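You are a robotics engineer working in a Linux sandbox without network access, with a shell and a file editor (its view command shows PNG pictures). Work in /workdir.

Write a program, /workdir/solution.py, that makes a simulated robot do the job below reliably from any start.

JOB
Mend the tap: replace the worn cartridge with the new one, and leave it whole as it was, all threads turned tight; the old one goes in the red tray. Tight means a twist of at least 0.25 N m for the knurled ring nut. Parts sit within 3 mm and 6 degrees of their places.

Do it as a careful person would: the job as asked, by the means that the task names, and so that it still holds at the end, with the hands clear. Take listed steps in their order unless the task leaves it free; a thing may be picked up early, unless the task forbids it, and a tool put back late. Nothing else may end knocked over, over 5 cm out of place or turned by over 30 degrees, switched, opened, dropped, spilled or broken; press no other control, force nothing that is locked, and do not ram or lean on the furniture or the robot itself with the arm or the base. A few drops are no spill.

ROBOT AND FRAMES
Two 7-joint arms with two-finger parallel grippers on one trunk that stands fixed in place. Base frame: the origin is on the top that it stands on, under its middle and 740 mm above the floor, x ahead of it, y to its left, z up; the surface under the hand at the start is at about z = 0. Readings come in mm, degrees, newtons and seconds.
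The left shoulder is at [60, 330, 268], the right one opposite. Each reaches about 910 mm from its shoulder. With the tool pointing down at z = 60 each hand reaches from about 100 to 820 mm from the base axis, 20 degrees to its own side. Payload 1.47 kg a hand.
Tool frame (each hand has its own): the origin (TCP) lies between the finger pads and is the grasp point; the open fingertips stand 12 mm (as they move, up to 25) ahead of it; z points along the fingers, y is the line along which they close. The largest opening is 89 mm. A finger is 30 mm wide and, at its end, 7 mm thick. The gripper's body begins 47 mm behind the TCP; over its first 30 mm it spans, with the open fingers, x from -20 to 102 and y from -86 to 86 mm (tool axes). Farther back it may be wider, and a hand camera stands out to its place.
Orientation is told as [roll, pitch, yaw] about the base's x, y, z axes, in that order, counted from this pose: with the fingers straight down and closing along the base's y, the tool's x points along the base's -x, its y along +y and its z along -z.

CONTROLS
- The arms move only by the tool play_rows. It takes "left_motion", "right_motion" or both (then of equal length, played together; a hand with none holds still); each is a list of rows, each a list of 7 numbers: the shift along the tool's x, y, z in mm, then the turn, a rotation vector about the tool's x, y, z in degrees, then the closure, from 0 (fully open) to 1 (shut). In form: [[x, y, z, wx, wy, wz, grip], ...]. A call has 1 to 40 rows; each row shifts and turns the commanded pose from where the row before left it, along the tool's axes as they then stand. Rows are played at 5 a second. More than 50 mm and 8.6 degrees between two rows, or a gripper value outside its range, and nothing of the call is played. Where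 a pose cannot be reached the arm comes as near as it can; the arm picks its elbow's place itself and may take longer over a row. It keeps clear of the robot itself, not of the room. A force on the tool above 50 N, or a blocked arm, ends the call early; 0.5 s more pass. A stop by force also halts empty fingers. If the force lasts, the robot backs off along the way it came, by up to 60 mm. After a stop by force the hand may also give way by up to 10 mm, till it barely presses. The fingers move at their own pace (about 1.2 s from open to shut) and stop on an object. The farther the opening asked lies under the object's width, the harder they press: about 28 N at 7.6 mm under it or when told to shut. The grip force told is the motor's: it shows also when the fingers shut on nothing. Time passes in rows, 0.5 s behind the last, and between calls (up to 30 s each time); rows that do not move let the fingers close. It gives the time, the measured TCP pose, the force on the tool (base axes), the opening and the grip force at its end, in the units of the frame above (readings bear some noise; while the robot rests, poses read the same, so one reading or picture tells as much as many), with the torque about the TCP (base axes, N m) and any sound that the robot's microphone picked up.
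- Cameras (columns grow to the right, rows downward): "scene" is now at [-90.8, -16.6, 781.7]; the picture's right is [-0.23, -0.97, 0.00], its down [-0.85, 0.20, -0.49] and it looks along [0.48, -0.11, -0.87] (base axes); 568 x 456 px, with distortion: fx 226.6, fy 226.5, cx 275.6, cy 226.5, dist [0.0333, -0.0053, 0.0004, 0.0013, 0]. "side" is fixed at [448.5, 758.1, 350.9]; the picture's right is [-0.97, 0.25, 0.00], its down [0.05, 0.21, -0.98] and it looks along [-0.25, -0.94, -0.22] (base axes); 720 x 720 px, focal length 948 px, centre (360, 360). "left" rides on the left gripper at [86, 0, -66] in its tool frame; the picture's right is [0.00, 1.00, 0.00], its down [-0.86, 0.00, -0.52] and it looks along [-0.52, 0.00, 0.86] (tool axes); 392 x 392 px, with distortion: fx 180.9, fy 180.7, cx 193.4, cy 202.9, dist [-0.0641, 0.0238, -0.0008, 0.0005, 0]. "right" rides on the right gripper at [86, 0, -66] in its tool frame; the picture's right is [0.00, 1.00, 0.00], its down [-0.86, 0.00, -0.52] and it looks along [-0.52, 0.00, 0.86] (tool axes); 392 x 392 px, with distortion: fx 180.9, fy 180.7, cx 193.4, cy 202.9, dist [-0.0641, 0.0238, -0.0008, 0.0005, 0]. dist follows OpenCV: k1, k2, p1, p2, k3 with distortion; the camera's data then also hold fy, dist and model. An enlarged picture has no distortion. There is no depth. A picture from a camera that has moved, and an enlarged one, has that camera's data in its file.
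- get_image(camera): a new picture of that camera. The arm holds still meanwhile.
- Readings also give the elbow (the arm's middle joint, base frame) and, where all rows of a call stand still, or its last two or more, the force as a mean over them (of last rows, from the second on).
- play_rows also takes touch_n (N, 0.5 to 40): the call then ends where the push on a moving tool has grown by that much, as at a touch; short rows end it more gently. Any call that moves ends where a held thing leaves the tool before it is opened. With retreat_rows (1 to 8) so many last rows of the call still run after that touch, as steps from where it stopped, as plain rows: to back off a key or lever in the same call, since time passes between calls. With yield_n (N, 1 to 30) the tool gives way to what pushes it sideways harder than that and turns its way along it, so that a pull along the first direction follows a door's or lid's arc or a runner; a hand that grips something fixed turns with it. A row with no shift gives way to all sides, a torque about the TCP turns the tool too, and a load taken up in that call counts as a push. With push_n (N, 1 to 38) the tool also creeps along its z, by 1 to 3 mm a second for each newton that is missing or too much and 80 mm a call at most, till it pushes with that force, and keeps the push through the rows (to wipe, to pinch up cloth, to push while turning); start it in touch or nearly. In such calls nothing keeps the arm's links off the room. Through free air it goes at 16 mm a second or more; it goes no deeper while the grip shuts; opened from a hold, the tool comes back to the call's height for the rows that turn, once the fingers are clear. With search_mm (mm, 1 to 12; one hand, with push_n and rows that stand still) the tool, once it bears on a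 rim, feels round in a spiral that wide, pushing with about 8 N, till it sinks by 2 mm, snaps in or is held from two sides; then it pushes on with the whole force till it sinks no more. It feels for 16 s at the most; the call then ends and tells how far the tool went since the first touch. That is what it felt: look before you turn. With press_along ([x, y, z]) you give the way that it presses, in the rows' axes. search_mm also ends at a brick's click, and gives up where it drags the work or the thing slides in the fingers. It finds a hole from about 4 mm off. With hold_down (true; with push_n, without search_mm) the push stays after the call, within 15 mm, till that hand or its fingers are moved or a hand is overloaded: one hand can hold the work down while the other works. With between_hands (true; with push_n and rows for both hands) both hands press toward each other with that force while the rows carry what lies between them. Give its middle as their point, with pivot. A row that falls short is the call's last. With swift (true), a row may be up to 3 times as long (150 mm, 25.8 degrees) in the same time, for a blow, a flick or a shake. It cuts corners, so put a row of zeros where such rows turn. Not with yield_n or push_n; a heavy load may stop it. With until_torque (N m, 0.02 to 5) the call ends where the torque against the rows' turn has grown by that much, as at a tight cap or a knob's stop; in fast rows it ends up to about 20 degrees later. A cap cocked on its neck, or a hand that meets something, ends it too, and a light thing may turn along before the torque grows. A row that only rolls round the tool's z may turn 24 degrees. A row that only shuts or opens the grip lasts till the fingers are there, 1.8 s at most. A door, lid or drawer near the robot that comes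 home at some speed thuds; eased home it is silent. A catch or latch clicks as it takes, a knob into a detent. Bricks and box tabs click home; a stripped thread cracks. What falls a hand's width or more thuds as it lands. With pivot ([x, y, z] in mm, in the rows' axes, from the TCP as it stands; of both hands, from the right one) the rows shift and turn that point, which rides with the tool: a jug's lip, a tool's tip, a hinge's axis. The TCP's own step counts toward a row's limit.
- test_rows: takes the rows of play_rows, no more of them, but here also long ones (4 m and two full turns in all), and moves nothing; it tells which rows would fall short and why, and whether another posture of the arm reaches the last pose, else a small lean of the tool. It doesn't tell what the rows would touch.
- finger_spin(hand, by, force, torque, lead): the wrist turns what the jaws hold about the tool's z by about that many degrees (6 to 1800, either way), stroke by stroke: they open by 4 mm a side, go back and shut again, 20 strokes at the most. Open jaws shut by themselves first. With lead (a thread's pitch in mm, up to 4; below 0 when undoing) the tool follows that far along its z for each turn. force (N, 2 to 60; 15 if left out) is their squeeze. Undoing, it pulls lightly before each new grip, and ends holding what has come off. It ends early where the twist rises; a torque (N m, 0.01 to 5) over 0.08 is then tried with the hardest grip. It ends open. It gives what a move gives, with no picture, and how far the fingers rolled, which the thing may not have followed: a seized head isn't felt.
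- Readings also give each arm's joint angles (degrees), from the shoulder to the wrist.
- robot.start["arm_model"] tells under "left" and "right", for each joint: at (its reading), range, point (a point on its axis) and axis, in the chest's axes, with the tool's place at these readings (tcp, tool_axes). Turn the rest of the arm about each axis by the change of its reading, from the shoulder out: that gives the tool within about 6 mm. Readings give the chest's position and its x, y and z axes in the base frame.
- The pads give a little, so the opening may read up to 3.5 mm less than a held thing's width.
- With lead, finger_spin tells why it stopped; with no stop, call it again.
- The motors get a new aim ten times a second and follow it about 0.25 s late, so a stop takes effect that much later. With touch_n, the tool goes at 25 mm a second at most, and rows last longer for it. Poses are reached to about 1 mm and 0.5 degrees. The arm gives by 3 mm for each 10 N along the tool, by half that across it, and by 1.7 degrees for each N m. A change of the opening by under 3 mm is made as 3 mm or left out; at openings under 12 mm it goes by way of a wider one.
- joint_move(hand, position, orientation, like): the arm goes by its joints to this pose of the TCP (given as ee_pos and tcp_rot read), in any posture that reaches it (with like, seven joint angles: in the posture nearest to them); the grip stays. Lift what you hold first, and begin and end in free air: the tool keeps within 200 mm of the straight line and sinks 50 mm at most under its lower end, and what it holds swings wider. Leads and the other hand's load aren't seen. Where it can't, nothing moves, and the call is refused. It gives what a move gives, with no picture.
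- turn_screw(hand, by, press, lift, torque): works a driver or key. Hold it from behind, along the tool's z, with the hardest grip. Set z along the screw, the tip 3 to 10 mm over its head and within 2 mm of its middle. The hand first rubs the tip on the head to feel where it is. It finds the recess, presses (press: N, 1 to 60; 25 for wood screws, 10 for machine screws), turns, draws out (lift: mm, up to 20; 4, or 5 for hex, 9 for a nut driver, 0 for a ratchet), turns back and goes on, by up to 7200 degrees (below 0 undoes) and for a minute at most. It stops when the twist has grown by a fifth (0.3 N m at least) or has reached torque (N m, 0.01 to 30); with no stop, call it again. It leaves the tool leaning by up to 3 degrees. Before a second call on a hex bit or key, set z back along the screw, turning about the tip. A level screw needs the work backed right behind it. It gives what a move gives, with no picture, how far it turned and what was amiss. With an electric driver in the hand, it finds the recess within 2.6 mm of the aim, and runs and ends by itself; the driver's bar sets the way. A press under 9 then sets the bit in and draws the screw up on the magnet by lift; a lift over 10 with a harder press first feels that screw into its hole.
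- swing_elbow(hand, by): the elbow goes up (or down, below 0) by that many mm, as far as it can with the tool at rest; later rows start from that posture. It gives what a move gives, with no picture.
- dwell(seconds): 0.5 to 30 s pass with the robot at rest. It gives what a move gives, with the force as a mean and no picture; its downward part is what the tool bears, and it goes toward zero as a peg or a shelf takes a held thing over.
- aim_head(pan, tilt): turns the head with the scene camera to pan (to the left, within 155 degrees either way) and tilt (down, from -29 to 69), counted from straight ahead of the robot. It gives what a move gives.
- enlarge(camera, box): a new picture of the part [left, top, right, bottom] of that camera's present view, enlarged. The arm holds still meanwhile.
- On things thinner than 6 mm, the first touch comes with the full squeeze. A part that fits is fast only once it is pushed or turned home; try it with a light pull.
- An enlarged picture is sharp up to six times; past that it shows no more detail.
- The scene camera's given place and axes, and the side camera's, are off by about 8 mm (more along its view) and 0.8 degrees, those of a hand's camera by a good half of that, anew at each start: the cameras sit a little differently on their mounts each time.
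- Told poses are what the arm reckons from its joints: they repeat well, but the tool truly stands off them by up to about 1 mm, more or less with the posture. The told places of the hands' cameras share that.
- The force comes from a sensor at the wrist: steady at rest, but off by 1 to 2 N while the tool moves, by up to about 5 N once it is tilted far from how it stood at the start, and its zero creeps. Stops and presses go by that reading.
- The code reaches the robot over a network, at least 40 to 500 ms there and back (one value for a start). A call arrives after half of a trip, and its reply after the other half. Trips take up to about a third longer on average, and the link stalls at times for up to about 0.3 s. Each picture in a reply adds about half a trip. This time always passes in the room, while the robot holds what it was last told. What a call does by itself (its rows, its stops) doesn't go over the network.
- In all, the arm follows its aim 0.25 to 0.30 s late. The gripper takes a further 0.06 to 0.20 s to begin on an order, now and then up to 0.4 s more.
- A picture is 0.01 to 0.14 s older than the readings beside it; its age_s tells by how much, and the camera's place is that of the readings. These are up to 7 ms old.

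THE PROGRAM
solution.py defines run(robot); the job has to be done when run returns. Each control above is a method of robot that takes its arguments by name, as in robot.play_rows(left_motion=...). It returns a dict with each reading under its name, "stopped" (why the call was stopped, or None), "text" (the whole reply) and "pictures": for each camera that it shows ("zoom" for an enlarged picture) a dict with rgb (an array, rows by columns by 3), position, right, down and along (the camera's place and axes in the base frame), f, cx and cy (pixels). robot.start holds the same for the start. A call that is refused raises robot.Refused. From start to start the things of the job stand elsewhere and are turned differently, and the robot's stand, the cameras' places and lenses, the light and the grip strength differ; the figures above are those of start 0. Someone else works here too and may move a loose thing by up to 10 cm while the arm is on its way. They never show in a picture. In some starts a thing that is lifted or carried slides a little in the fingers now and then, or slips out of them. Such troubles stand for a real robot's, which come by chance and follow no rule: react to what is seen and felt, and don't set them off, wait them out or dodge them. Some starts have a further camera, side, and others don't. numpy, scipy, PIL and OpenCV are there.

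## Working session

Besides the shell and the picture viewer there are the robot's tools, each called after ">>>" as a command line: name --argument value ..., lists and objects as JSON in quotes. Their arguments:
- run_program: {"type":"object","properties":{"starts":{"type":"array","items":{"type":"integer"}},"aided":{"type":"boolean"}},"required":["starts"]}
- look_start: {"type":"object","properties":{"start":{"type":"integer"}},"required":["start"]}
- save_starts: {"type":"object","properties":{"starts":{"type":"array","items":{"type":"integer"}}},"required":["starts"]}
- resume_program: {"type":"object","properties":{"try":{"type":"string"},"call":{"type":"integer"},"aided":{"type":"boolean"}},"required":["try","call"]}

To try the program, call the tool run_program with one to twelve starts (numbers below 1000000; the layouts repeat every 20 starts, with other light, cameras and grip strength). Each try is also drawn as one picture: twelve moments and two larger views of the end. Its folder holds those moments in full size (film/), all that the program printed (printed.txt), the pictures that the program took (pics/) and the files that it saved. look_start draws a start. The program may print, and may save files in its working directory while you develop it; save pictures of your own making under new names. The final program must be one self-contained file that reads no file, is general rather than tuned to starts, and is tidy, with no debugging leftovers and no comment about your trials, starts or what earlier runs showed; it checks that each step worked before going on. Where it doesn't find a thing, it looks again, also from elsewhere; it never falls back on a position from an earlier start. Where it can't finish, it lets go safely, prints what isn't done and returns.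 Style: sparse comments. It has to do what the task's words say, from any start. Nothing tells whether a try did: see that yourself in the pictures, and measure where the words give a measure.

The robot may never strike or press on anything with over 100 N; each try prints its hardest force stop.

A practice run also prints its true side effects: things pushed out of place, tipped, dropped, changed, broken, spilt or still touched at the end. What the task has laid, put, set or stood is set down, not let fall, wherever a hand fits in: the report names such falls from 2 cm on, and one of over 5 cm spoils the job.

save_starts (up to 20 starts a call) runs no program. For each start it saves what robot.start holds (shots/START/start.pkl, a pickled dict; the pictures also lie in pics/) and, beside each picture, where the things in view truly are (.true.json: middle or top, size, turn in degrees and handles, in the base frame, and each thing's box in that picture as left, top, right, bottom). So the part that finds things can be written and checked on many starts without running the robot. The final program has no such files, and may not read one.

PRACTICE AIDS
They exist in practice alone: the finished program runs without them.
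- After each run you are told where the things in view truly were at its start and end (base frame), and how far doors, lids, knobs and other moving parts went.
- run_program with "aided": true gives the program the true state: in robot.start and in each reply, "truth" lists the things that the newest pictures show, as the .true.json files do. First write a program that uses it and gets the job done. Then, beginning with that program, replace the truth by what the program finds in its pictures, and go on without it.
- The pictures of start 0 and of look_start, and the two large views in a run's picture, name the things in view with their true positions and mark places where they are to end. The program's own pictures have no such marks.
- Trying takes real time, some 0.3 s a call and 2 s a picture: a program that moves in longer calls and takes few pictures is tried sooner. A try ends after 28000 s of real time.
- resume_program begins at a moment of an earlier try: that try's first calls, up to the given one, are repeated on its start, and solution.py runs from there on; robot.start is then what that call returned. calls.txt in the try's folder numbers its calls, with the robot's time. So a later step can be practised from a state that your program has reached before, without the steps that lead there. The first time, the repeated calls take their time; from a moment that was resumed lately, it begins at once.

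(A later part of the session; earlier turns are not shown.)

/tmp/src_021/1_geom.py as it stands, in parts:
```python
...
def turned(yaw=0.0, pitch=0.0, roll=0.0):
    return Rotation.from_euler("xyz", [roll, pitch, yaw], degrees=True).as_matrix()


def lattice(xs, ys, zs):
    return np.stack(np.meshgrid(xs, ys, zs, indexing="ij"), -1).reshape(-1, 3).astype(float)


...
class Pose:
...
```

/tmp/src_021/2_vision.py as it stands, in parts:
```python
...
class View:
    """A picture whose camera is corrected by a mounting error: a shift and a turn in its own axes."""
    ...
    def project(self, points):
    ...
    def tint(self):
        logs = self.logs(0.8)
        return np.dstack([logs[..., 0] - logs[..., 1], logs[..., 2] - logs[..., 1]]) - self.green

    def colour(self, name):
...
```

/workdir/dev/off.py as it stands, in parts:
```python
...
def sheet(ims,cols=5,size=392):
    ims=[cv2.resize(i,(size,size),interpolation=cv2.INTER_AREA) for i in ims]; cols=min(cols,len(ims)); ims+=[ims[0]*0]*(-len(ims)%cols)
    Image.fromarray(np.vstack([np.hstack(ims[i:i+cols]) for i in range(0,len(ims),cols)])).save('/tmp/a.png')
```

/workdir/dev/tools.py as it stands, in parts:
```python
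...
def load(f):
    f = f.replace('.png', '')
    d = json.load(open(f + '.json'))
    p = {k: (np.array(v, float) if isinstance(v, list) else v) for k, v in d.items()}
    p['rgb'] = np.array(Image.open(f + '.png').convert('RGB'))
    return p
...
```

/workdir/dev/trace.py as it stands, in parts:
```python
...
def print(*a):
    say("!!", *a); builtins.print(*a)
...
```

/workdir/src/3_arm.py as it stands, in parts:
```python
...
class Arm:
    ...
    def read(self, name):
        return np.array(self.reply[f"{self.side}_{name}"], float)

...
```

```bash
cd /workdir && for s in 8 1; do grep -v test_rows runs/022_start$s/log.txt | cut -c1-250 | tail -n +13 | grep -v "^  File\|^    [~^]" | tail -14; echo; done; echo =======; grep -v "test_rows" runs/022_start12/log.txt | cut -c1-250 | tail -n +13 | head -150
```

```text
  bear  to 174.5 dF [ 0.2 -0.3 -0.9] #65 t=76 at l [271.1 249.8 169.  179.6   0.1   0. ] F=[ 0.1 -0.2 -0.9] w=41.6 
    sight lever [0.73] [269.5 250.  173.5] -179.6 err [ 0.   0.  -0.5] 0.4deg 
    sight lever [0.73] [269.3 250.  173.3] -179.6 err [-0.2  0.  -0.7] 0.4deg 
  inspect lever hold [  0.9   0.  -22.5] 0.8 err [-0.2  0.  -0.7] 0.4deg 
approach lever [540.  50. 150. 150.   0.   0.] strain 0 room 58 q [ 10.9  22.3  22.1 102.8  -9.8  56.9   6.9] 
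   #71 play_rows ['the left wrist leant on something, up to 27 N', 'stopped in row 8 (left hand): the arm was blocked; the commanded pose is now the measured one']
!!EXC Traceback (most recent call last):
    try: _run(Spy(robot))
         ~~~~^^^^^^^^^^^^
    tumble(job, job.lever, 0, 62)
    job.arm.move(stance(spot + 125 * UP, goal[3], pitch, roll))
    raise Mishap(reply["stopped"])
<run_path>.Mishap: stopped in row 8 (left hand): the arm was blocked; the commanded pose is now the measured one


  bear  to 175.3 dF [-0.2  0.2 -1.4] #60 t=82 at l [220.5 149.2 172.8 179.5   0.   -0.1] F=[-0.1  0.4 -1.2] w=41.7 
    sight lever [0.71] [220.1 149.2 173.9] 179.9 err [-0.4 -0.8 -0.1] -0.1deg 
    sight lever [0.71] [219.8 149.2 173.6] 179.9 err [-0.7 -0.8 -0.4] -0.1deg 
  inspect lever hold [  0.5   0.6 -23.3] 0.3 err [-0.7 -0.8 -0.4] -0.1deg 
approach lever [440. -75. 150. 135.   0.   0.] strain 2 room 99 q [ 44.   20.6   3.3 103.4  -1.4  56.2   3. ] 
   #66 play_rows ['the left forearm leant on something, up to 36 N', 'stopped in row 8 (left hand): the arm was blocked; the commanded pose is now the measured one']
!!EXC Traceback (most recent call last):
    try: _run(Spy(robot))
         ~~~~^^^^^^^^^^^^
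    tumble(job, job.lever, 0, 62)
    job.arm.move(stance(spot + 125 * UP, goal[3], pitch, roll))
    raise Mishap(reply["stopped"])
<run_path>.Mishap: stopped in row 8 (left hand): the arm was blocked; the commanded pose is now the measured one


=======
  calibrate  error [ 2.2 -3.2 -1.5 -0.  -0.3 -0.3] tap [170.6  99.4   0. ] 179.4 [ 0.6 -0.6] [36s]
  lay_out  views 3 tap (array([170.6,  99.4,   0. ]), 179) [ 0.6 -0.6] tray [ 142.7 -166.7    0. ] [ 0.7 -1.7] leaflet [290.5 102.9   0. ] new [200. -40.   0.] [9. 1.] 
survey  #51 t=74 at l [170.4  99.4 250.5 116.1  -0.1   0.1] F=[ 0.  -0.3 -0.1] w=88.8 [66s]
    approach lever [170.6  99.4 167.  179.4   0.    0. ] strain 64 room 87 q [ 52.9 -45.4   9.4 153.8   7.1  71.4  56.4] 
  grasp lever #60 t=92 at l [170.7  99.7 166.7 179.7  -0.1   0. ] F=[-0.1  0.   0. ] w=41.5 
   #62 play_rows ['heard: pop']
  bear  to 174.7 dF [-0.2  0.4 -1.3] #62 t=95 at l [170.6  99.3 170.3 179.7  -0.1  -0.1] F=[ 0.1  0.3 -1.3] w=41.5 
    sight lever [0.7] [170.1  98.8 173.8] -179.9 err [ 0.6 -0.2 -0.2] 0.1deg 
    sight lever [0.7] [169.9  98.8 173.6] -179.9 err [ 0.4 -0.2 -0.4] 0.1deg 
  inspect lever hold [  0.6   0.2 -22.7] 0.4 err [ 0.4 -0.2 -0.4] 0.1deg 
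approach lever [ 315. -250.  150.  120.    0.    0.] strain 6 room 127 q [56.1 36.9 14.  79.2 -9.2 65.1 11.3] 
  free_hand  #73 t=120 at l [ 316.  -249.6  219.   120.1   -0.1   -0.1] F=[ 0.2 -0.3 -0.2] w=88.5 
    approach lever [ 315.  -250.   200.   113.7    0.     0. ] strain 0 room 128 q [55.4 35.  16.  74.2 -9.7 72.2  5.5] 
    approach lever [ 200.  -288.   200.   192.8    0.     0. ] strain 90 room 42 q [73.5 34.2  5.4 74.2 -2.9 71.7 91.5] 
      approach lever [ 183.9 -299.9  290.   161.1    0.     0. ] strain 60 room 25 q [73.2 38.6 10.8 52.7 -6.5 89.3 62.8] 
    identify lever at [ 183.9 -299.9    0. ] [0.72, 0.42, 0.25] -> (array([ 186.2, -297.3,   13.5]), 180, -155) TILTED [200.0, -327.0, 14.0] 180 yaw -155.0 z [0.0, 27.0] 
  search lever {'name': 'mixer lever', 'centre': [200.0, -327.0, 14.0], 'size': [42.0, 109.0, 27.0], 'yaw': -155.0, 'tilt': 180, 'foot_top_z': [0.0, 27.0]} [17s]
      approach RAISED NoRoom('the hand has no room') #96 t=138 at l [ 183.  -300.   290.4  161.1   -0.2    0. ] F=[ 0.4 -0.3 -0.1] w=88.5 []
!!again the hand has no room
  free_hand  #98 t=148 at l [ 183.  -300.   290.4  161.1   -0.2    0. ] F=[ 0.4 -0.1  0.1] w=60.5 
    approach lever [ 186.2 -297.3  290.   161.4    0.     0. ] strain 60 room 27 q [72.9 37.1 10.6 55.3 -6.6 88.  63.1] 
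      approach lever [ 182.3 -298.6  290.   191.     0.     0. ] strain 90 room 35 q [75.7 37.2  6.1 54.8 -3.9 88.1 91.8] 
    identify lever at [ 182.3 -298.6    0. ] [0.75, 0.41, 0.39] -> (array([ 186.2, -297.4,   13.5]), 180, -155) TILTED [200.0, -327.0, 14.0] 180 yaw -155.0 z [0.0, 27.0] 
  search lever {'name': 'mixer lever', 'centre': [200.0, -327.0, 14.0], 'size': [42.0, 109.0, 27.0], 'yaw': -155.0, 'tilt': 180, 'foot_top_z': [0.0, 27.0]} 
      approach RAISED NoRoom('the hand has no room') #119 t=160 at l [ 182.4 -298.2  289.9  191.1    0.2    0.1] F=[ 0.4 -0.3 -0.3] w=60.5 []
!!again the hand has no room
  free_hand  #121 t=169 at l [ 182.4 -298.2  289.9  191.1    0.2    0.1] F=[ 0.3 -0.5  0. ] w=60.5 
    approach lever [ 186.2 -297.4  290.   161.4    0.     0. ] strain 60 room 27 q [72.8 38.  10.9 53.8 -6.5 88.9 62.8] 
      approach lever [ 182.2 -298.8  290.   191.     0.     0. ] strain 90 room 35 q [75.4 37.7  6.4 54.  -3.6 88.5 91.4] 
    identify lever at [ 182.2 -298.8    0. ] [0.73, 0.53, 0.31] -> (array([ 186.5, -297.5,   13.5]), 180, -155) TILTED [200.0, -327.0, 14.0] 180 yaw -155.0 z [0.0, 27.0] 
  search lever {'name': 'mixer lever', 'centre': [200.0, -327.0, 14.0], 'size': [42.0, 109.0, 27.0], 'yaw': -155.0, 'tilt': 180, 'foot_top_z': [0.0, 27.0]} 
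      approach RAISED NoRoom('the hand has no room') #142 t=181 at l [ 182.2 -298.5  289.5  190.8   -0.3   -0.1] F=[ 0.4 -0.7 -0.1] w=60.5 []
!!again the hand has no room
==== stood lever [ 186.5 -297.5   27. ] 179.99999879258172
    approach new cartridge [125.5   3.  170.  150.    0.    0. ] strain 49 room 40 q [ 72.8 -22.7   5.5 149.3   2.9  53.4  45.9] 
    sight new cartridge [0.86] [191.5 -43.3   0. ] 0.0 err [ 1.3 -1.   0. ] -59.0deg 
  find_lug new cartridge err [ 1.3 -1.   0. ] 1.0deg 
    approach new cartridge [191.5 -43.3  67.  240.    0.    0. ] strain 131 room 43 q [ 53.9  -5.5  16.6 141.    2.5  44.3 128.5] 
    sight new cartridge [0.67] [191.2 -42.8   0. ] 60.0 err [ 1.  -0.5  0. ] 1.0deg 
  grasp new cartridge #157 t=212 at l [191.5 -42.6  66.7 240.3  -0.1  -0.1] F=[ 0.  -0.4 -0.2] w=22.0 
    sight new cartridge [0.6] [191.3 -42.7  39.7] 60.1 err [ 0.  -0.4  0.7] 1.1deg 
    sight new cartridge [0.6] [191.2 -42.9  39.5] 60.1 err [-0.1 -0.6  0.5] 1.1deg 
  inspect new cartridge hold [  0.3   0.2 -66.7] 177.7 err [-0.1 -0.6  0.5] -0.9deg 
approach new cartridge [ 315. -225.  150.  120.    0.    0.] strain 5 room 125 q [ 50.8  32.4  18.7  87.3 -11.3  62.1  12.4] 
  free_hand  #169 t=235 at l [ 315.3 -224.9  219.6  120.3   -0.1   -0.1] F=[ 0.3 -0.5 -0.1] w=87.5 
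    approach new cartridge [ 315.  -225.   200.   114.7    0.     0. ] strain 0 room 144 q [ 50.2  30.3  20.3  82.2 -10.9  69.4   6.6] 
      approach new cartridge [ 315.9 -212.9  200.    25.2    0.     0. ] strain -90 room 111 q [ 37.6  31.   35.7  85.6 -18.7  69.3 -78.7] 
    identify new cartridge at [ 315.9 -212.9    0. ] [0.71, 0.23, 0.25, 0.23] -> (array([ 319. , -222.7,   38.9]), 0, 0) err [ 0.8 -1.   0. ] 58.1deg 
  search new cartridge {'name': 'new cartridge', 'centre': [319.0, -223.0, 39.0], 'size': [30.0, 33.0, 78.0], 'yaw': 33.0, 'tilt': 0, 'foot_top_z': [0.0, 78.0]} 
  retrieve new cartridge #178 t=245 at l [ 316.  -212.8  198.9   25.3    0.    -0.1] F=[ 0.1 -0.4 -0.1] w=87.5 
recover new cartridge #178 t=245 at l [ 316.  -212.8  198.9   25.3    0.    -0.1] F=[ 0.1 -0.4 -0.1] w=87.5 
==== stood new cartridge [ 319.  -222.7    0. ] 8.537736462515939e-07
    approach dome [170.6  99.4 131.  119.4   0.    0. ] strain 4 room 60 q [ 46.5 -44.8  16.2 158.9  12.8  65.3  -7.7] 
  grasp dome #187 t=265 at l [170.5  99.1 131.1 119.5  -0.2  -0.1] F=[-0.1 -0.5  0. ] w=50.8 [15s]
   #190 play_rows ['heard: pop']
  bear  to 139.1 dF [ 0.1 -0.4  0.1] #190 t=270 at l [171.4  98.5 137.2 119.5  -0.2  -0.1] F=[-0.1 -0.7 -0.4] w=50.8 
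    sight dome [0.55] [171.5  98.2 174.8] 179.5 err [ 1.5 -1.8  0.8] 
    sight dome [0.54] [171.2  98.7 174.3] 179.5 err [ 1.2 -1.3  0.3] 
  inspect dome hold [ -0.1  -0.1 -26.1] 59.9 err [ 1.2 -1.3  0.3] 
approach dome [ 440. -175.  150.  120.    0.    0.] strain -7 room 41 q [ 41.6  36.8  16.   79.5 -10.7  65.1  -0.9] 
  free_hand  #201 t=295 at l [ 439.7 -176.2  220.8  119.9    0.2   -0.2] F=[ 0.1 -1.  -0.4] w=88.0 
    approach dome [ 440. -175.  200.  127.    0.    0.] strain 0 room 46 q [ 41.5  35.1  16.9  74.2 -10.1  72.4   5.4] 
    approach dome [ 432.  -124.   200.    69.3    0.     0. ] strain -60 room 36 q [ 29.   26.4  27.2  89.4 -12.6  67.5 -52.1] 
      approach dome [ 427.7 -109.1  290.   159.9    0.     0. ] strain 30 room 26 q [37.6 20.  15.8 81.6 -5.3 79.3 33.3] 
    identify dome at [ 427.7 -109.1    0. ] [0.73, 0.37, 0.53] -> (array([ 411.7, -112.9,   16.4]), 180, 10) err [ 241.7 -212.9 -141.1] 
  search dome {'name': 'chrome dome', 'centre': [170.0, 100.0, 191.0], 'size': [51.0, 51.0, 33.0], 'yaw': -90.0, 'tilt': 0, 'foot_top_z': [174.0, 207.0]} [16s]
      approach RAISED NoRoom('the hand has no room') #215 t=312 at l [ 427.2 -110.1  290.4  159.9   -0.2    0.1] F=[ 0.  -0.8 -0.5] w=88.0 []
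!!again the hand has no room
  free_hand  #217 t=319 at l [ 427.2 -110.1  290.3  159.9   -0.2    0. ] F=[-0.1 -0.8 -0.4] w=70.8 
    approach dome [ 411.7 -112.9  200.    68.5    0.     0. ] strain -60 room 29 q [ 28.6  21.6  27.1  96.2 -10.9  64.8 -52.8] 
      approach dome [ 430.9 -108.9  290.   190.2    0.     0. ] strain 60 room 41 q [40.  20.  12.3 81.5 -4.3 79.  62.5] 
    identify dome at [ 430.9 -108.9    0. ] [0.74, 0.37, 0.52] -> (array([ 411.9, -112.8,   16.4]), 180, 15) err [ 241.9 -212.8 -141.1] 
  search dome {'name': 'chrome dome', 'centre': [170.0, 100.0, 191.0], 'size': [51.0, 51.0, 33.0], 'yaw': -90.0, 'tilt': 0, 'foot_top_z': [174.0, 207.0]} 
      approach RAISED NoRoom('the hand has no room') #227 t=334 at l [ 431.4 -108.6  289.5  190.1    0.1    0. ] F=[-0.2 -0.7 -0.1] w=70.8 []
!!again the hand has no room
  free_hand  #229 t=340 at l [ 431.4 -108.6  289.5  190.1    0.     0. ] F=[ 0.1 -0.7  0. ] w=70.8 
    approach dome [ 411.9 -112.8  200.    68.5    0.     0. ] strain -60 room 29 q [ 28.3  21.6  27.5  96.  -11.   65.1 -52.7] 
      approach dome [ 430.8 -111.7  290.   160.     0.     0. ] strain 30 room 25 q [37.4 20.9 16.1 80.4 -5.8 79.7 33.6] 
    identify dome at [ 430.8 -111.7    0. ] [0.72, 0.39, 0.54] -> (array([ 411.9, -112.9,   16.4]), 180, 9) err [ 241.9 -212.9 -141.1] 
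  search dome {'name': 'chrome dome', 'centre': [170.0, 100.0, 191.0], 'size': [51.0, 51.0, 33.0], 'yaw': -90.0, 'tilt': 0, 'foot_top_z': [174.0, 207.0]} 
      approach RAISED NoRoom('the hand has no room') #239 t=356 at l [ 431.  -111.7  290.8  160.1   -0.1   -0.1] F=[ 0.1 -0.6 -0.8] w=70.8 []
!!again the hand has no room
==== stood dome [ 411.9 -112.9   32.9] 180.0
    approach ring nut [170.6  99.4 132.  119.4   0.    0. ] strain 4 room 63 q [ 46.9 -44.7  15.9 158.3  12.3  66.   -7.1] 
  grasp ring nut #250 t=380 at l [170.2  99.9 131.2 119.7  -0.1   0. ] F=[ 0.  -0.6 -0.3] w=43.5 [17s]
  regrip  #254 t=388 at l [170.3  99.7 132.1  35.6   0.    0. ] F=[-0.2  0.2 -0.5] w=44.5 
  regrip  #260 t=403 at l [170.3  99.7 132.1  35.9  -0.2   0.2] F=[ 0.8 -2.5 -0.4] w=44.5 
  regrip  #267 t=419 at l [170.5  99.6 133.1  35.8   0.2   0.2] F=[-4.3  3.2  2.8] w=45.2 
  regrip  #275 t=437 at l [170.4  99.9 134.4  35.4   0.    0.1] F=[ 1.  -2.8 -0.5] w=44.5 
  regrip  #283 t=455 at l [170.2  99.4 134.7  35.7   0.2   0.4] F=[-0.1 -0.6  0. ] w=44.5 
  regrip  #290 t=471 at l [170.5  99.7 136.2  35.7   0.    0.3] F=[ 0.1 -0.3 -0.5] w=45.2 
  regrip  #296 t=486 at l [170.5  99.7 135.7  35.8  -0.1   0.3] F=[-0.2 -0.5 -0.2] w=44.5 
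    sight ring nut [0.79] [171.6  99.2 174.3] -164.0 err [ 1.6 -0.8 66.3] 
    sight ring nut [0.76] [170.5  98.8 173.3] -164.0 err [ 0.5 -1.2 65.3] 
  inspect ring nut hold [ -0.2   0.1 -24. ] -0.0 err [ 0.5 -1.2 65.3] 
approach ring nut [265. -50. 150. 120.   0.   0.] strain 2 room 80 q [ 33.   -1.6  28.6 132.3   0.8  49.    1.3] 
   #306 play_rows ['heard: thud']
  free_hand  #310 t=516 at l [265.7 -50.2 220.2 119.9   0.2   0.1] F=[ 0.1 -0.5 -0.7] w=88.0 
    approach ring nut [265.  -50.  200.  118.3   0.    0. ] strain 0 room 103 q [ 29.9  -6.3  31.1 127.7   3.4  57.8  -2.8] 
      approach ring nut [245.2 -30.2 200.   27.2   0.    0. ] strain -90 room 89 q [ 38.2 -11.2  23.6 132.8   5.3  57.9 -94. ] 
    identify ring nut at [245.2 -30.2   0. ] [0.81, 0.49, 0.46] -> (array([234.5, -22.5,   8.9]), 180, 5) err [  64.5 -122.5  -90.2] 
  search ring nut {'name': 'knurled ring nut', 'centre': [170.0, 100.0, 117.0], 'size': [44.0, 44.0, 18.0], 'yaw': -90.0, 'tilt': 0, 'foot_top_z': [108.0, 126.0]} 
      approach ring nut [234.5 -22.5  27.  110.    0.    0. ] strain -6 room 37 q [ 28.4  -0.7  35.4 143.7   0.5  37.   -6.5] 
      sight ring nut [0.79] [234.8 -22.9  17.8] -175.0 err [  64.8 -122.9  -90.2] 
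    grasp ring nut #328 t=546 at l [235.1 -23.3  27.1 110.1  -0.1   0. ] F=[ 0.  -0.7 -0.5] w=44.8 
   #337 play_rows R [290.5, -101.3, 330.1] [0.0, -0.2, -39.9] elbow [-1.0, -411.9, 548.1] w 63.2 F [-0.1, 0.4, -0.3]
   #338 play_rows R [290.2, -101.7, 329.9] [-90.0, -45.0, -179.8] elbow [-87.0, -386.9, 520.1] w 63.2 F [-0.3, -0.5, -0.2]
   #339 swing_elbow R [290.4, -101.7, 330.1] [-89.8, -44.9, -179.9] elbow [-86.9, -353.0, 525.9] w 63.2 F [-0.1, -0.5, -0.2]
   #340 play_rows R [290.3, -101.7, 330.2] [-89.9, -44.9, -179.8] elbow [-86.9, -353.0, 525.9] w 63.2 F [-0.2, -0.5, -0.2]
   #341 play_rows R [289.8, -99.6, 329.6] [-89.9, -44.9, 179.7] elbow [-90.0, -352.9, 524.0] w 63.2 F [-0.2, -0.5, -0.3]
   #342 play_rows R [289.9, -9.0, 329.8] [-89.8, -45.0, 179.7] elbow [-65.0, -361.1, 536.0] w 63.2 F [-0.4, -0.8, 0.0]
   #343 play_rows R [290.0, -9.2, 329.9] [-89.9, -44.9, 179.6] elbow [-65.0, -361.1, 536.0] w 63.2 F [-0.3, -0.7, -0.1]
   #344 play_rows R [290.4, -10.5, 330.3] [-90.2, -45.4, -179.6] elbow [-62.1, -359.9, 538.0] w 63.2 F [0.0, -0.6, -0.2]
   #345 play_rows R [289.4, -10.3, 330.0] [-89.8, -45.0, 179.6] elbow [-66.0, -362.0, 536.0] w 63.2 F [-0.3, -0.5, -0.4]
   #346 play_rows R [289.4, -10.0, 329.8] [-89.8, -45.0, 179.6] elbow [-66.0, -362.0, 536.0] w 44.8 F [-0.6, -0.4, 0.0]
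   #347 play_rows R [289.6, -10.0, 330.3] [-90.1, -44.9, 179.8] elbow [-65.0, -360.9, 535.9] w 44.8 F [-0.3, -0.4, 0.0]
   #348 play_rows R [289.6, -10.0, 330.3] [-90.1, -44.9, 179.8] elbow [-65.0, -360.9, 535.9] w 44.8 F [-0.4, -0.1, -0.1]
      stow  left [290.4 400.6 329.1 180.    0.    0. ] q [-18.5 -47.2   0.9 138.4   0.7  88.8 -18. ] left [290.4 400.6 329.1 180.    0.    0. ] q [-18.5 -47.2   0.9 138.4   0.7  88.8 -18. ] right [ 289.4  -10.   329.8 -180.4  -45.   -89.8] q [ 16.5 -
   #353 play_rows R [289.6, -10.0, 330.3] [-90.1, -44.9, 179.8] elbow [-64.9, -361.1, 536.0] w 44.8 F [-0.2, -0.3, -0.2]
   #355 play_rows R [215.0, -50.2, 329.3] [0.0, 0.5, -118.8] elbow [-66.0, -371.2, 535.2] w 44.8 F [-0.2, 0.4, -0.3]
   #356 swing_elbow R [215.4, -50.1, 329.3] [-0.1, 0.4, -118.9] elbow [-45.0, -389.0, 540.0] w 44.8 F [0.0, 0.1, -0.3]
   #357 play_rows R [215.9, -49.5, 112.8] [-0.1, 0.4, -118.9] elbow [2.0, -346.0, 559.1] w 44.8 F [0.0, 0.2, -0.4]
          approach ring nut [ 215.  -50.   24. -119.    0.    0.] strain 0 room 28 q [ 37.1 -20.2  24.9 156.4  12.6  42.3  -9.8] [15s]
   #359 play_rows R [216.3, -49.3, 53.3] [-0.1, 0.4, -118.9] elbow [49.1, -308.0, 565.0] w 44.8 F [0.0, 0.1, -0.3]
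   #360 play_rows R [215.7, -49.8, 54.3] [0.4, -0.1, -118.9] elbow [47.9, -308.0, 564.8] w 44.8 F [0.1, 0.1, -0.2]
   #361 play_rows R [214.9, -49.9, 24.7] [0.4, 0.0, -118.9] elbow [79.9, -287.0, 562.1] w 44.8 F [0.3, 0.3, -0.4]
   #362 play_rows R [214.8, -49.9, 24.7] [0.4, -0.1, -118.9] elbow [79.9, -287.0, 562.1] w 63.5 F [0.0, 0.1, -0.4]
          release ring nut #362 t=631 at r [ 214.8  -49.9   24.7 -118.9   -0.1    0.4] F=[ 0.   0.1 -0.4] w=63.5 
   #363 play_rows R [214.9, -49.5, 85.0] [0.4, 0.0, -118.9] elbow [20.0, -329.2, 563.0] w 63.5 F [0.1, 0.0, -0.6]
          sight ring nut [0.72] [219.4 -53.1   0.1] -103.9 err [  49.4 -153.1 -107.9] 
   #365 play_rows R [215.5, -50.3, 205.2] [0.3, 0.0, -119.0] elbow [-36.9, -379.1, 545.1] w 63.2 F [-0.1, 0.0, 0.1]
   #367 play_rows R [216.6, -49.8, 330.0] [0.4, -0.3, -119.0] elbow [-43.1, -384.9, 542.2] w 0.0 F [-0.1, 0.1, -0.6]
   #368 play_rows R [471.1, -406.0, 328.6] [0.0, 0.3, -39.9] elbow [45.1, -393.0, 559.0] w 0.0 F [-0.1, 0.4, -0.2]
   #369 play_rows R [471.1, -406.0, 328.6] [0.0, 0.2, -40.0] elbow [44.9, -393.0, 558.1] w 0.0 F [0.0, 0.4, -0.3]
        stow  right [ 471.1 -406.   328.6  -40.     0.2    0. ] q [  42.1  -17.6  -45.1  112.5  -12.4   80.5 -139.5] left [290.4 400.6 329.1 180.    0.    0. ] q [-18.5 -47.2   0.9 138.4   0.7  88.8 -18. ] right [ 471.1 -406.   328.6  -40.     0.2   
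        free_hand  #371 t=652 at l [290.3 400.5 329.1 180.    0.    0. ] F=[-0.2 -1.4 -0.6] w=65.2 
      free_hand  #371 t=652 at l [290.3 400.5 329.1 180.    0.    0. ] F=[-0.2 -1.4 -0.6] w=65.2 [43s]
    hand_over ring nut #371 t=652 at l [290.3 400.5 329.1 180.    0.    0. ] F=[-0.2 -1.4 -0.6] w=65.2 [106s]
      approach ring nut [219.4 -53.  200.  112.6   0.    0. ] strain 0 room 118 q [ 45.2  -9.4  21.5 131.2   4.1  57.5  -3. ] 
        approach ring nut [211.9 -47.8 200.   21.9   0.    0. ] strain -90 room 92 q [ 52.3 -10.5  15.1 132.7   3.4  57.4 -92.7] 
      identify ring nut at [211.9 -47.8   0. ] [0.92, 0.36, 0.44] -> (array([215.6, -50.4,   8.9]), 0, 0) err [  45.6 -150.4 -108. ] 
    search ring nut {'name': 'knurled ring nut', 'centre': [170.0, 100.0, 117.0], 'size': [44.0, 44.0, 18.0], 'yaw': -90.0, 'tilt': 0, 'foot_top_z': [108.0, 126.0]} [15s]
  retrieve ring nut #381 t=667 at l [212.1 -47.4 199.6  22.    0.1  -0.1] F=[ 0.1 -1.1 -0.5] w=65.2 [139s]
recover ring nut #381 t=667 at l [212.1 -47.4 199.6  22.    0.1  -0.1] F=[ 0.1 -1.1 -0.5] w=65.2 [154s]
==== stood ring nut [215.6 -50.4   0. ] 8.537736462515939e-07
```

```bash
cd /workdir && grep -v "test_rows" runs/022_start0/log.txt | cut -c1-250 | tail -n +18 | grep -v "^  File\|^    [~^]" | head -90
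```

```text
  bear  to 175.4 dF [-0.8  0.6 -1. ] #58 t=60 at l [321.1  49.7 173.4 179.6   0.1  -0.1] F=[-0.7  0.6 -1. ] w=41.6 
    sight lever [0.72] [320.3  49.  175.2] -179.5 err [-0.2  0.   0.2] 0.5deg 
    sight lever [0.71] [319.7  49.  174.6] -179.4 err [-0.8  0.  -0.4] 0.6deg 
  inspect lever hold [  1.2   0.5 -23.4] 1.0 err [-0.8  0.  -0.4] 0.6deg 
approach lever [315. 325. 150. 180.   0.   0.] strain 1 room 137 q [ 19.9 -41.8 -19.4 163.9 -15.3  57.1  13.2] 
  free_hand  #70 t=79 at l [316.  325.3 220.9 180.    0.    0. ] F=[-0.3 -0.3 -0.1] w=88.0 
    approach lever [315.  325.  200.  178.9   0.    0. ] strain 0 room 151 q [ 18.  -45.1 -15.1 157.6 -11.5  67.2  10.3] 
    approach lever [336.  276.  200.  168.9   0.    0. ] strain 0 room 134 q [ 24.8 -37.7 -12.6 153.8  -8.2  63.8   7.4] 
      approach lever [323.1 263.5 200.   75.8   0.    0. ] strain -90 room 128 q [ 32.5 -40.9 -16.6 155.2 -11.6  65.2 -79.4] 
    identify lever at [323.1 263.5   0. ] [0.67, 0.57, 0.39] -> (array([264.5, 242.7,  13.5]), 0, 0) err [-0.7 -0.9  0. ] -0.0deg 
  search lever {'name': 'mixer lever', 'centre': [297.0, 254.0, 14.0], 'size': [42.0, 109.0, 27.0], 'yaw': 108.0, 'tilt': 0, 'foot_top_z': [0.0, 27.0]} 
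  retrieve lever #84 t=89 at l [323.3 263.2 199.   75.8   0.2   0.3] F=[-0.2  0.1 -0.2] w=88.0 
recover lever #84 t=89 at l [323.3 263.2 199.   75.8   0.2   0.3] F=[-0.2  0.1 -0.2] w=88.0 [15s]
==== stood lever [264.5 242.7   0. ] 8.537736462515939e-07
    approach new cartridge [161.  150.5 170.  120.    0.    0. ] strain 1 room 95 q [ 43.7 -58.9  16.1 168.3  14.8  70.2 -13.2] 
    sight new cartridge [0.86] [207.8  85.8   0. ] 0.0 err [ 0.4 -0.7  0. ] 159.0deg 
  find_lug new cartridge err [ 0.4 -0.7  0. ] 0.0deg 
    approach new cartridge [207.8  85.8  67.   96.    0.    0. ] strain -25 room 10 q [ 45.  -29.6  14.7 161.5  10.2  47.8 -33.1] 
    sight new cartridge [0.48] [207.4  86.7   0. ] -159.0 err [-0.   0.1  0. ] 0.0deg 
  grasp new cartridge #100 t=107 at l [207.5  86.8  67.   95.9   0.4  -0.2] F=[-0.2 -0.6  0. ] w=21.2 
    sight new cartridge [0.55] [207.7  85.9  40.8] -159.0 err [ 0.3 -0.6  0.8] 0.0deg 
    sight new cartridge [0.55] [207.6  86.5  40.3] -159.0 err [ 0.2 -0.   0.3] 0.0deg 
  inspect new cartridge hold [  0.1   0.2 -67. ] 105.1 err [ 0.2 -0.   0.3] 0.0deg 
approach new cartridge [415. 375. 150. 180.   0.   0.] strain -7 room 99 q [  1.2 -15.6  -8.5 146.8  -2.7  48.6  -5.2] 
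  free_hand  #112 t=126 at l [414.5 375.7 219.5 180.2   0.1   0.2] F=[-0.4 -0.1  0.1] w=87.6 
    approach new cartridge [415.  375.  200.  187.2   0.    0. ] strain 0 room 121 q [  0.1 -20.1  -6.9 141.8  -2.6  58.2   1.5] 
      approach new cartridge [404.1 375.4 200.   97.5   0.    0. ] strain -90 room 138 q [ 15.7 -23.7 -21.7 143.3  -9.7  59.3 -82.2] 
    identify new cartridge at [404.1 375.4   0. ] [0.74, 0.18, 0.22, 0.16] -> (array([415.3, 378.1,  38.9]), 0, 0) err [-0.3 -0.3  0. ] 75.2deg 
  search new cartridge {'name': 'new cartridge', 'centre': [416.0, 377.0, 39.0], 'size': [30.0, 33.0, 78.0], 'yaw': 15.0, 'tilt': 0, 'foot_top_z': [0.0, 78.0]} 
  retrieve new cartridge #121 t=133 at l [404.4 375.6 200.1  97.2   0.2   0. ] F=[ 0.2 -0.3 -0.4] w=87.6 
recover new cartridge #121 t=133 at l [404.4 375.6 200.1  97.2   0.2   0. ] F=[ 0.2 -0.3 -0.4] w=87.6 
==== stood new cartridge [415.3 378.1   0. ] 8.537736462515939e-07
    approach dome [319.9  49.8 131.  135.    0.    0. ] strain 2 room 110 q [ 27.4 -15.1  18.8 138.2   6.   56.3  -3. ] 
  grasp dome #129 t=148 at l [320.4  49.8 131.3 134.8   0.    0.1] F=[-0.1 -0.2  0.4] w=52.4 
   #133 play_rows ['heard: pop']
  bear  to 139.3 dF [-0.6  0.9  0.1] #133 t=153 at l [321.3  48.5 139.2 134.8   0.    0.1] F=[-0.8  0.4  0. ] w=52.4 
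    sight dome [0.6] [321.2  49.  175.3] -180.0 err [ 1.2 -1.   1.3] 
    sight dome [0.54] [320.6  49.6 174.4] -180.0 err [ 0.6 -0.4  0.4] 
  inspect dome hold [  0.3  -0.1 -26.3] 45.2 err [ 0.6 -0.4  0.4] 
approach dome [565. 375. 150. 180.   0.   0.] strain -5 room 33 q [  1.3  12.2  -6.7 115.5   1.9  52.3  -6.7] 
  free_hand  #145 t=176 at l [565.8 374.7 220.3 179.9   0.3   0.2] F=[-0.3 -0.4 -0.1] w=88.4 
    approach dome [565.  375.  200.  185.1   0.    0. ] strain 0 room 35 q [-131.1  -16.2  121.2  110.4   15.6   62.4  -11.3] 
    approach dome [516.  384.  200.  186.8   0.    0. ] strain 0 room 62 q [-120.7    0.   114.   121.7    0.1   58.6    0. ] 
      approach dome [497.5 384.2 200.   97.1   0.    0. ] strain -90 room 58 q [-117.     9.6  112.4  125.6  -10.6   58.5  -81.6] 
    identify dome at [497.5 384.2   0. ] [0.68, 0.34, 0.49] -> (array([498.6, 383.6,  16.4]), 180, -15) TILTED [499.0, 384.0, 17.0] 180 yaw -162.0 z [0.0, 33.0] 
  search dome {'name': 'chrome dome', 'centre': [499.0, 384.0, 17.0], 'size': [51.0, 51.0, 33.0], 'yaw': -162.0, 'tilt': 180, 'foot_top_z': [0.0, 33.0]} 
      approach dome [498.6 383.6  27.  180.1   0.    0. ] strain -7 room 40 q [-131.7  -13.7  124.5  132.9   17.3   40.8  -19.8] 
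      sight dome [0.63] [499.1 383.8  32.9] 165.1 TILTED [499.0, 384.0, 17.0] 180 yaw -162.0 z [0.0, 33.0] 
    grasp dome #167 t=199 at l [499.3 383.8  27.  180.1  -0.2   0. ] F=[-0.4 -0.4  0.2] w=52.0 
   #177 play_rows R [289.5, -99.6, 329.8] [-90.1, -29.9, -179.8] elbow [-86.8, -409.9, 513.8] w 70.4 F [-0.1, -0.6, -0.3]
   #178 swing_elbow R [290.0, -99.3, 330.0] [-90.1, -29.8, -179.9] elbow [-86.9, -390.1, 519.1] w 70.4 F [0.1, -0.8, -0.3]
   #179 play_rows R [290.0, -99.3, 330.0] [-90.1, -29.8, -179.9] elbow [-87.0, -391.0, 519.0] w 70.4 F [0.1, -0.7, -0.3]
   #180 play_rows R [289.7, -9.0, 330.0] [-90.1, -29.8, -179.8] elbow [-49.1, -390.0, 538.1] w 70.4 F [0.1, -0.9, -0.1]
   #181 play_rows R [289.8, -9.3, 329.9] [-90.1, -29.8, -179.8] elbow [-49.0, -391.1, 538.1] w 70.4 F [0.0, -0.9, -0.2]
   #182 play_rows R [290.1, -9.7, 330.0] [-90.2, -30.3, 179.7] elbow [-51.0, -390.9, 537.0] w 70.4 F [0.1, -0.9, -0.1]
   #183 play_rows R [290.1, -9.8, 329.9] [-89.9, -30.4, 179.7] elbow [-52.0, -391.0, 536.9] w 51.2 F [-1.0, -0.4, -0.1]
   #184 play_rows R [290.4, -9.9, 331.0] [-90.1, -30.4, 179.7] elbow [-52.0, -391.9, 537.0] w 51.2 F [0.1, -0.9, -0.3]
   #185 play_rows R [290.4, -9.8, 331.1] [-90.1, -30.4, 179.7] elbow [-52.0, -391.9, 537.0] w 51.2 F [0.2, -0.9, -0.3]
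   #185 play_rows ["left hand out of reach, approached as far as the arm can: row 4 (row 4: the arm would meet the robot's body; short by 13.0 mm and 0.0 degrees)"]
      stow RAISED NoRoom('the left hand cannot make way') #188 t=235 at r [ 290.1   -9.8  329.9 -180.3  -30.4  -89.9] F=[-1.  -0.4 -0.1] w=51.2 []
!!again the left hand cannot make way
   #189 play_rows R [290.4, -9.8, 331.1] [-90.1, -30.4, 179.7] elbow [-52.0, -391.9, 537.0] w 51.2 F [0.1, -0.9, -0.4]
   #194 play_rows R [389.5, -99.9, 330.8] [0.3, 0.1, -115.0] elbow [36.1, -341.0, 565.0] w 51.2 F [-0.2, 0.0, -0.1]
   #195 play_rows R [390.5, -100.0, 116.5] [0.1, 0.0, -115.0] elbow [90.0, -307.7, 563.0] w 51.2 F [0.0, 0.1, 0.0]
      approach dome [ 390.  -100.    26.  -115.1    0.     0. ] strain 30 room 25 q [ 30.6  -2.9   4.3 140.4   0.2  42.4 -30.2] 
   #234 play_rows R [390.7, -99.4, 130.3] [0.1, 0.0, -115.0] elbow [83.0, -312.1, 563.9] w 51.2 F [0.1, -0.2, -0.1]
   #235 play_rows R [365.8, -174.5, 130.2] [0.0, 0.4, 177.2] elbow [27.9, -336.0, 564.2] w 51.2 F [0.2, -0.1, -0.1]
   #236 play_rows R [365.7, -174.2, 116.2] [0.0, 0.3, 176.9] elbow [37.2, -331.9, 564.8] w 51.2 F [-0.2, 0.3, -0.4]
      approach dome [ 365.  -175.    26.  -183.1    0.     0. ] strain -30 room 30 q [ 20.8 -14.4   6.5 152.2   2.1  41.8  28.6] [24s]
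   #284 play_rows R [366.2, -175.4, 130.4] [0.0, 0.4, 176.8] elbow [28.1, -336.1, 563.8] w 51.2 F [0.0, -0.1, -0.2]
   #285 play_rows R [315.7, -224.7, 130.1] [-0.1, -0.1, 142.6] elbow [-45.9, -354.0, 544.9] w 51.2 F [0.1, 0.0, -0.1]
   #286 play_rows R [315.6, -224.7, 115.4] [-0.1, 0.2, 142.7] elbow [-36.9, -351.1, 549.0] w 51.2 F [0.0, 0.0, -0.1]
      approach dome [ 315.  -225.    26.  -217.6    0.     0. ] strain -60 room 46 q [ 16.  -29.4   7.1 164.2   4.8  44.9  56.1] [32s]
      approach RAISED NoRoom('the hand has no room') #362 t=267 at r [ 315.6 -224.7  115.4 -217.3    0.2   -0.1] F=[ 0.   0.  -0.1] w=51.2 []
!!again the hand has no room
   #363 play_rows R [315.6, -224.7, 115.5] [-0.1, 0.2, 142.7] elbow [-36.9, -351.1, 549.0] w 51.2 F [-0.1, 0.0, 0.0]
   #368 play_rows R [315.8, -225.4, 130.5] [-0.1, 0.2, 142.7] elbow [-48.0, -353.9, 544.1] w 51.2 F [0.0, -0.1, -0.2]
   #369 play_rows R [391.8, -100.2, 131.8] [-0.1, 0.0, -115.2] elbow [83.9, -313.1, 564.0] w 51.2 F [0.2, -0.1, -0.2]
   #370 play_rows R [390.9, -100.4, 117.1] [-0.1, 0.0, -115.4] elbow [90.9, -308.1, 563.1] w 51.2 F [0.0, -0.1, 0.0]
      approach dome [ 390.  -100.    26.  -115.1    0.     0. ] strain 30 room 25 q [ 33.4  -2.8   1.3 140.2   0.3  42.8 -30.2] 
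   #409 play_rows R [390.5, -100.4, 131.7] [-0.2, 0.0, -115.4] elbow [83.0, -313.0, 564.0] w 51.2 F [-0.1, -0.3, -0.1]
   #410 play_rows R [365.3, -175.4, 131.4] [-0.3, 0.1, 176.8] elbow [29.1, -339.9, 564.0] w 51.2 F [-0.1, -0.1, -0.1]
   #411 play_rows R [365.9, -175.9, 116.8] [-0.3, 0.0, 177.0] elbow [37.8, -336.0, 564.9] w 51.2 F [0.1, -0.2, 0.0]
      approach dome [ 365.  -175.    26.  -183.1    0.     0. ] strain -30 room 30 q [ 23.2 -14.4   3.6 152.1   1.6  42.1  28.5] [25s]
   #459 play_rows R [365.3, -175.2, 130.6] [-0.3, 0.1, 177.0] elbow [29.1, -340.0, 564.0] w 51.2 F [0.2, -0.1, -0.1]
   #460 play_rows R [314.9, -225.7, 130.2] [-0.2, -0.2, 142.3] elbow [-46.0, -359.2, 545.0] w 51.2 F [0.1, -0.2, -0.1]
   #461 play_rows R [315.5, -225.3, 116.6] [-0.2, -0.2, 142.5] elbow [-35.9, -356.0, 548.8] w 51.2 F [-0.1, -0.1, -0.2]
      approach dome [ 315.  -225.    26.  -217.6    0.     0. ] strain -60 room 46 q [ 17.7 -29.6   4.9 164.1   3.8  45.4  56.8] [34s]
      approach RAISED NoRoom('the hand has no room') #537 t=298 at r [ 315.5 -225.3  116.6 -217.5   -0.2   -0.2] F=[-0.1 -0.1 -0.2] w=51.2 []
!!again the hand has no room
```

```bash
cd /workdir && cat > /tmp/g3.py <<'E'
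exec(open('/workdir/dev/off.py').read())
L=pickle.load(open('/workdir/runs/022_start0/log.pkl','rb'))
ims=[]
for i,e in enumerate(L):
    if e['n']>190 and e['kind']=='get_image' and len(ims)<6:
        g=e['green'] if e['green'] is not None else np.median(View(e['pic'],np.zeros(6),0).tint()[:220],(0,1))
        v=View(e['pic'],e['error'],g); print(e['n'],g*100,L[3]['green']*100)
        im=e['pic']['rgb'].copy(); ims.append(im.copy()); im[v.colour('table')]=(0,90,0)
        for u in v.project(Pose(e['aim'][:3]*[1,1,0],turned(e['aim'][3]))(lattice((-25,0,25),(-45,0,45),[0]))): cv2.circle(im,tuple(np.int32(u)),2,(255,0,255),-1)
        ims.append(im)
sheet(ims[::2]+ims[1::2],3)
E
python3 /tmp/g3.py; grep -n "test_rows" runs/022_start0/log.txt | sed -n 1,12p | cut -c1-330
```

```text
196 [ -2.3 -19.1] [-16.3 -17. ]
237 [ -2.3 -19.1] [-16.3 -17. ]
287 [ -2.3 -19.1] [-16.3 -17. ]
77:   #186 test_rows ["left hand would fall short: row 2, 3, 4, 5, 6 (row 2: the arm would meet the robot's body; short by 75.0 mm and 25.0 degrees; anot"]
78:   #187 test_rows ["left hand would fall short: row 2, 3, 4, 5 (row 2: the arm would meet the robot's body; short by 0.0 mm and 25.0 degrees; another "]
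79:   #188 test_rows ["left hand would fall short: row 2, 3, 4, 5, 6, 7, 8, 9 (row 2: the arm would meet the robot's body; short by 100.0 mm and 0.0 degr"]
83:   #190 test_rows ['right hand would fall short: row 9, 10 (row 9: the arm would meet the other arm; short by 102.0 mm and 0.0 degrees; no clear postu']
84:   #191 test_rows ['right hand would fall short: row 10, 11 (row 10: the arm would meet the other arm; short by 102.0 mm and 0.0 degrees; no clear pos']
85:   #192 test_rows ['right hand would fall short: row 7, 8, 10, 11 (row 7: the arm is stretched; short by 2.0 mm and 29.0 degrees; no clear posture rea']
89:   #197 test_rows ['right hand would fall short: row 4, 5, 6, 7 (row 4: the arm would meet the other arm; short by 45.0 mm and 4.0 degrees; no clear p']
90:   #198 test_rows ['right hand would fall short: row 4, 5, 6, 7 (row 4: the arm would meet the other arm; short by 20.0 mm and 0.0 degrees; no clear p']
91:   #199 test_rows ['right hand would fall short: row 3, 4, 5, 6, 7 (row 3: the arm would meet the other arm; short by 20.0 mm and 0.0 degrees; no clea']
92:   #200 test_rows ['right hand would fall short: row 4, 5, 6, 7 (row 4: the arm would meet the other arm; short by 45.0 mm and 8.0 degrees; no clear p']
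93:   #201 test_rows ['right hand would fall short: row 5, 6, 7, 8 (row 5: the arm would meet the other arm; short by 20.0 mm and 0.0 degrees; no clear p']
94:   #202 test_rows ['right hand would fall short: row 3, 4, 5, 6, 7, 8 (row 3: the arm would meet the other arm; short by 20.0 mm and 0.0 degrees; no c']
```

View /tmp/a.png

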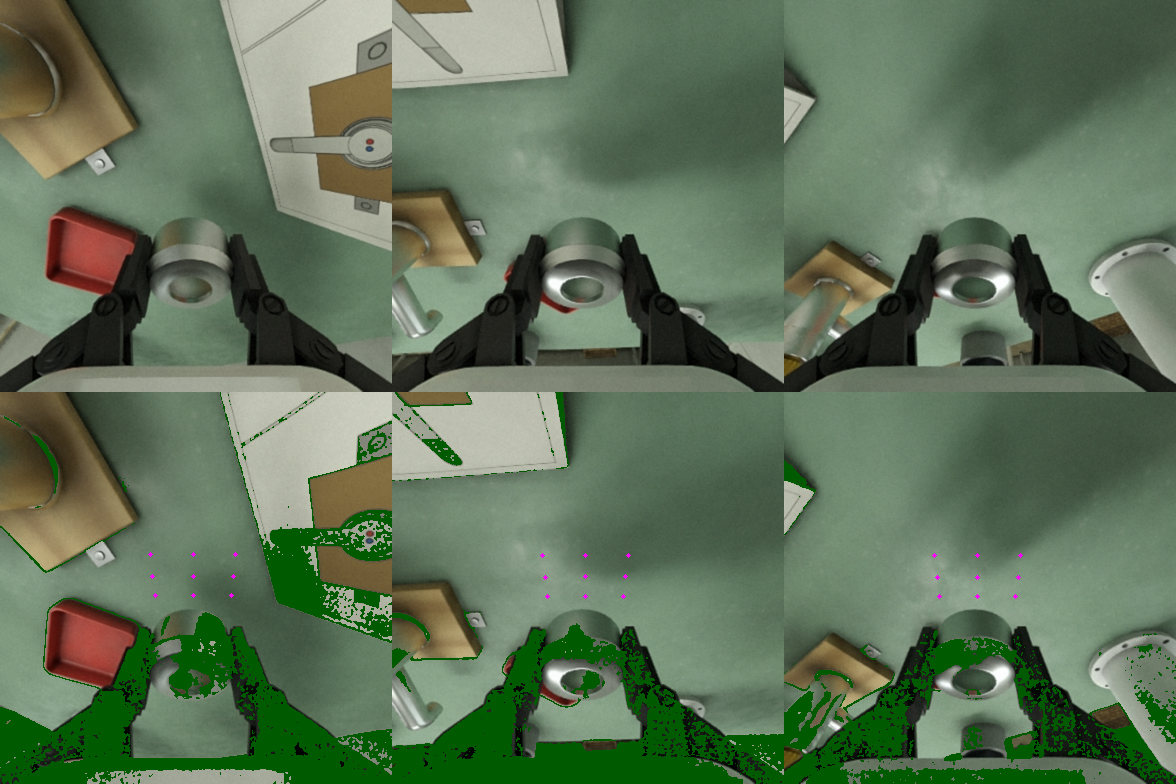

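```bash
cd /workdir && python3 - <<'E'
import glob,re
for f in sorted(glob.glob('runs/0[12]*/log.txt')):
    qs=[[float(x) for x in m.split()] for m in re.findall(r'room -?\d+ q \[([^\]]+)\]',open(f).read())]
    if qs: print(f[5:-8],len(qs),'max|q3|',max(abs(q[2]) for q in qs),'n>70',sum(abs(q[2])>70 for q in qs),end=' ;  ')
E
cat > /tmp/g4.py <<'E'
exec(open('/workdir/dev/off.py').read())
def est(pic):
    t=View(pic,np.zeros(6),0).tint()[:220].reshape(-1,2)
    g=np.median(t[t[:,0]<np.percentile(t[:,0],20)],0)
    return np.median(t[np.linalg.norm(t-g,axis=1)<0.1],0), np.median(t,0)
for f in sorted(glob.glob('/workdir/runs/02[0-2]*/log.pkl')):
    L=pickle.load(open(f,'rb')); P=[e for e in L if e['kind']=='get_image']
    E=np.array([est(e['pic'])[0] for e in P[:12]])
    print(f[14:-8],est(P[0]['pic'])[1]*100,E[0]*100,'spread',E.min(0)*100,E.max(0)*100)
L=pickle.load(open('/workdir/runs/022_start0/log.pkl','rb'))
print([est(e['pic'])[0]*100 for e in L if e['n']>190 and e['kind']=='get_image'])
E
echo; python3 /tmp/g4.py
```

```text
018_start11 16 max|q3| 39.6 n>70 0 ;  019_start0 10 max|q3| 40.1 n>70 0 ;  019_start2 9 max|q3| 22.1 n>70 0 ;  019_start4 5 max|q3| 10.2 n>70 0 ;  019_start6 13 max|q3| 35.2 n>70 0 ;  019_start7 7 max|q3| 8.9 n>70 0 ;  019_start8 3 max|q3| 38.5 n>70 0 ;  019_start9 11 max|q3| 36.7 n>70 0 ;  020_start0 27 max|q3| 29.1 n>70 0 ;  020_start2 24 max|q3| 14.2 n>70 0 ;  020_start3 18 max|q3| 29.7 n>70 0 ;  020_start4 31 max|q3| 130.9 n>70 3 ;  020_start5 18 max|q3| 29.6 n>70 0 ;  020_start6 18 max|q3| 34.3 n>70 0 ;  020_start7 103 max|q3| 77.1 n>70 1 ;  020_start8 18 max|q3| 37.1 n>70 0 ;  020_start9 22 max|q3| 41.0 n>70 0 ;  021_start0 2 max|q3| 5.1 n>70 0 ;  021_start1 31 max|q3| 36.2 n>70 0 ;  021_start12 13 max|q3| 55.0 n>70 0 ;  022_start0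 22 max|q3| 124.5 n>70 4 ;  022_start1 2 max|q3| 3.8 n>70 0 ;  022_start12 31 max|q3| 35.7 n>70 0 ;  022_start8 2 max|q3| 22.1 n>70 0 ;  
020_start0 [-16.3 -17. ] [-17.4 -17.4] spread [-18.9 -19.5] [-16.6 -17.2]
020_start1 [-19.8 -17. ] [-21.5 -18. ] spread [-24.2 -20.4] [-19.1 -15.8]
020_start2 [-18.9  -7.6] [-21.2  -8.7] spread [-24.5 -11.4] [-20.4  -8.2]
020_start3 [-15.8 -12.5] [-17.5 -13.3] spread [-19.5 -15.6] [-17.5 -13.3]
020_start4 [-16.7 -15.4] [-17.2 -15.6] spread [-18.  -17.6] [-17.2 -15.6]
020_start5 [-15.1 -18.2] [-17.8 -19.3] spread [-20.4 -21.8] [-17.5 -19.1]
020_start6 [-20.7 -10.4] [-22.  -11.3] spread [-24.3 -13.6] [-21.8 -11.3]
020_start7 [-16.4 -16.3] [-17.8 -16.9] spread [-18.9 -19.6] [-15.2 -15.2]
020_start8 [-15.5 -15.8] [-16.9 -16.6] spread [-19.2 -19.2] [-15.7 -16.3]
020_start9 [-15.3 -14.4] [-16.2 -14.9] spread [-19.2 -18.4] [-15.6 -14.9]
021_start0 [-16.3 -17. ] [-17.4 -17.4] spread [-18.6 -19.2] [-17.4 -17.4]
021_start1 [-19.8 -17. ] [-21.5 -18. ] spread [-24.2 -20.9] [-20.  -16.9]
021_start12 [-19.2 -14.3] [-21.1 -15.4] spread [-24.4 -19. ] [-20.9 -15.3]
022_start0 [-16.3 -17. ] [-17.4 -17.4] spread [-21.6 -21.6] [-17.3 -17.4]
022_start1 [-19.8 -17. ] [-21.5 -18. ] spread [-24.2 -20.4] [-21.5 -17.9]
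022_start12 [-19.2 -14.2] [-21.1 -15.4] spread [-24.8 -19. ] [-21.1 -15.4]
022_start8 [-15.5 -15.7] [-16.9 -16.6] spread [-18.3 -17.9] [-16.9 -16.2]
[array([-17.8, -19.2], dtype=float32), array([-21.6, -21.6], dtype=float32), array([-20.2, -20. ], dtype=float32), array([-17.6, -18.9], dtype=float32), array([-21.6, -21.6], dtype=float32), array([-20. , -19.9], dtype=float32)]
```

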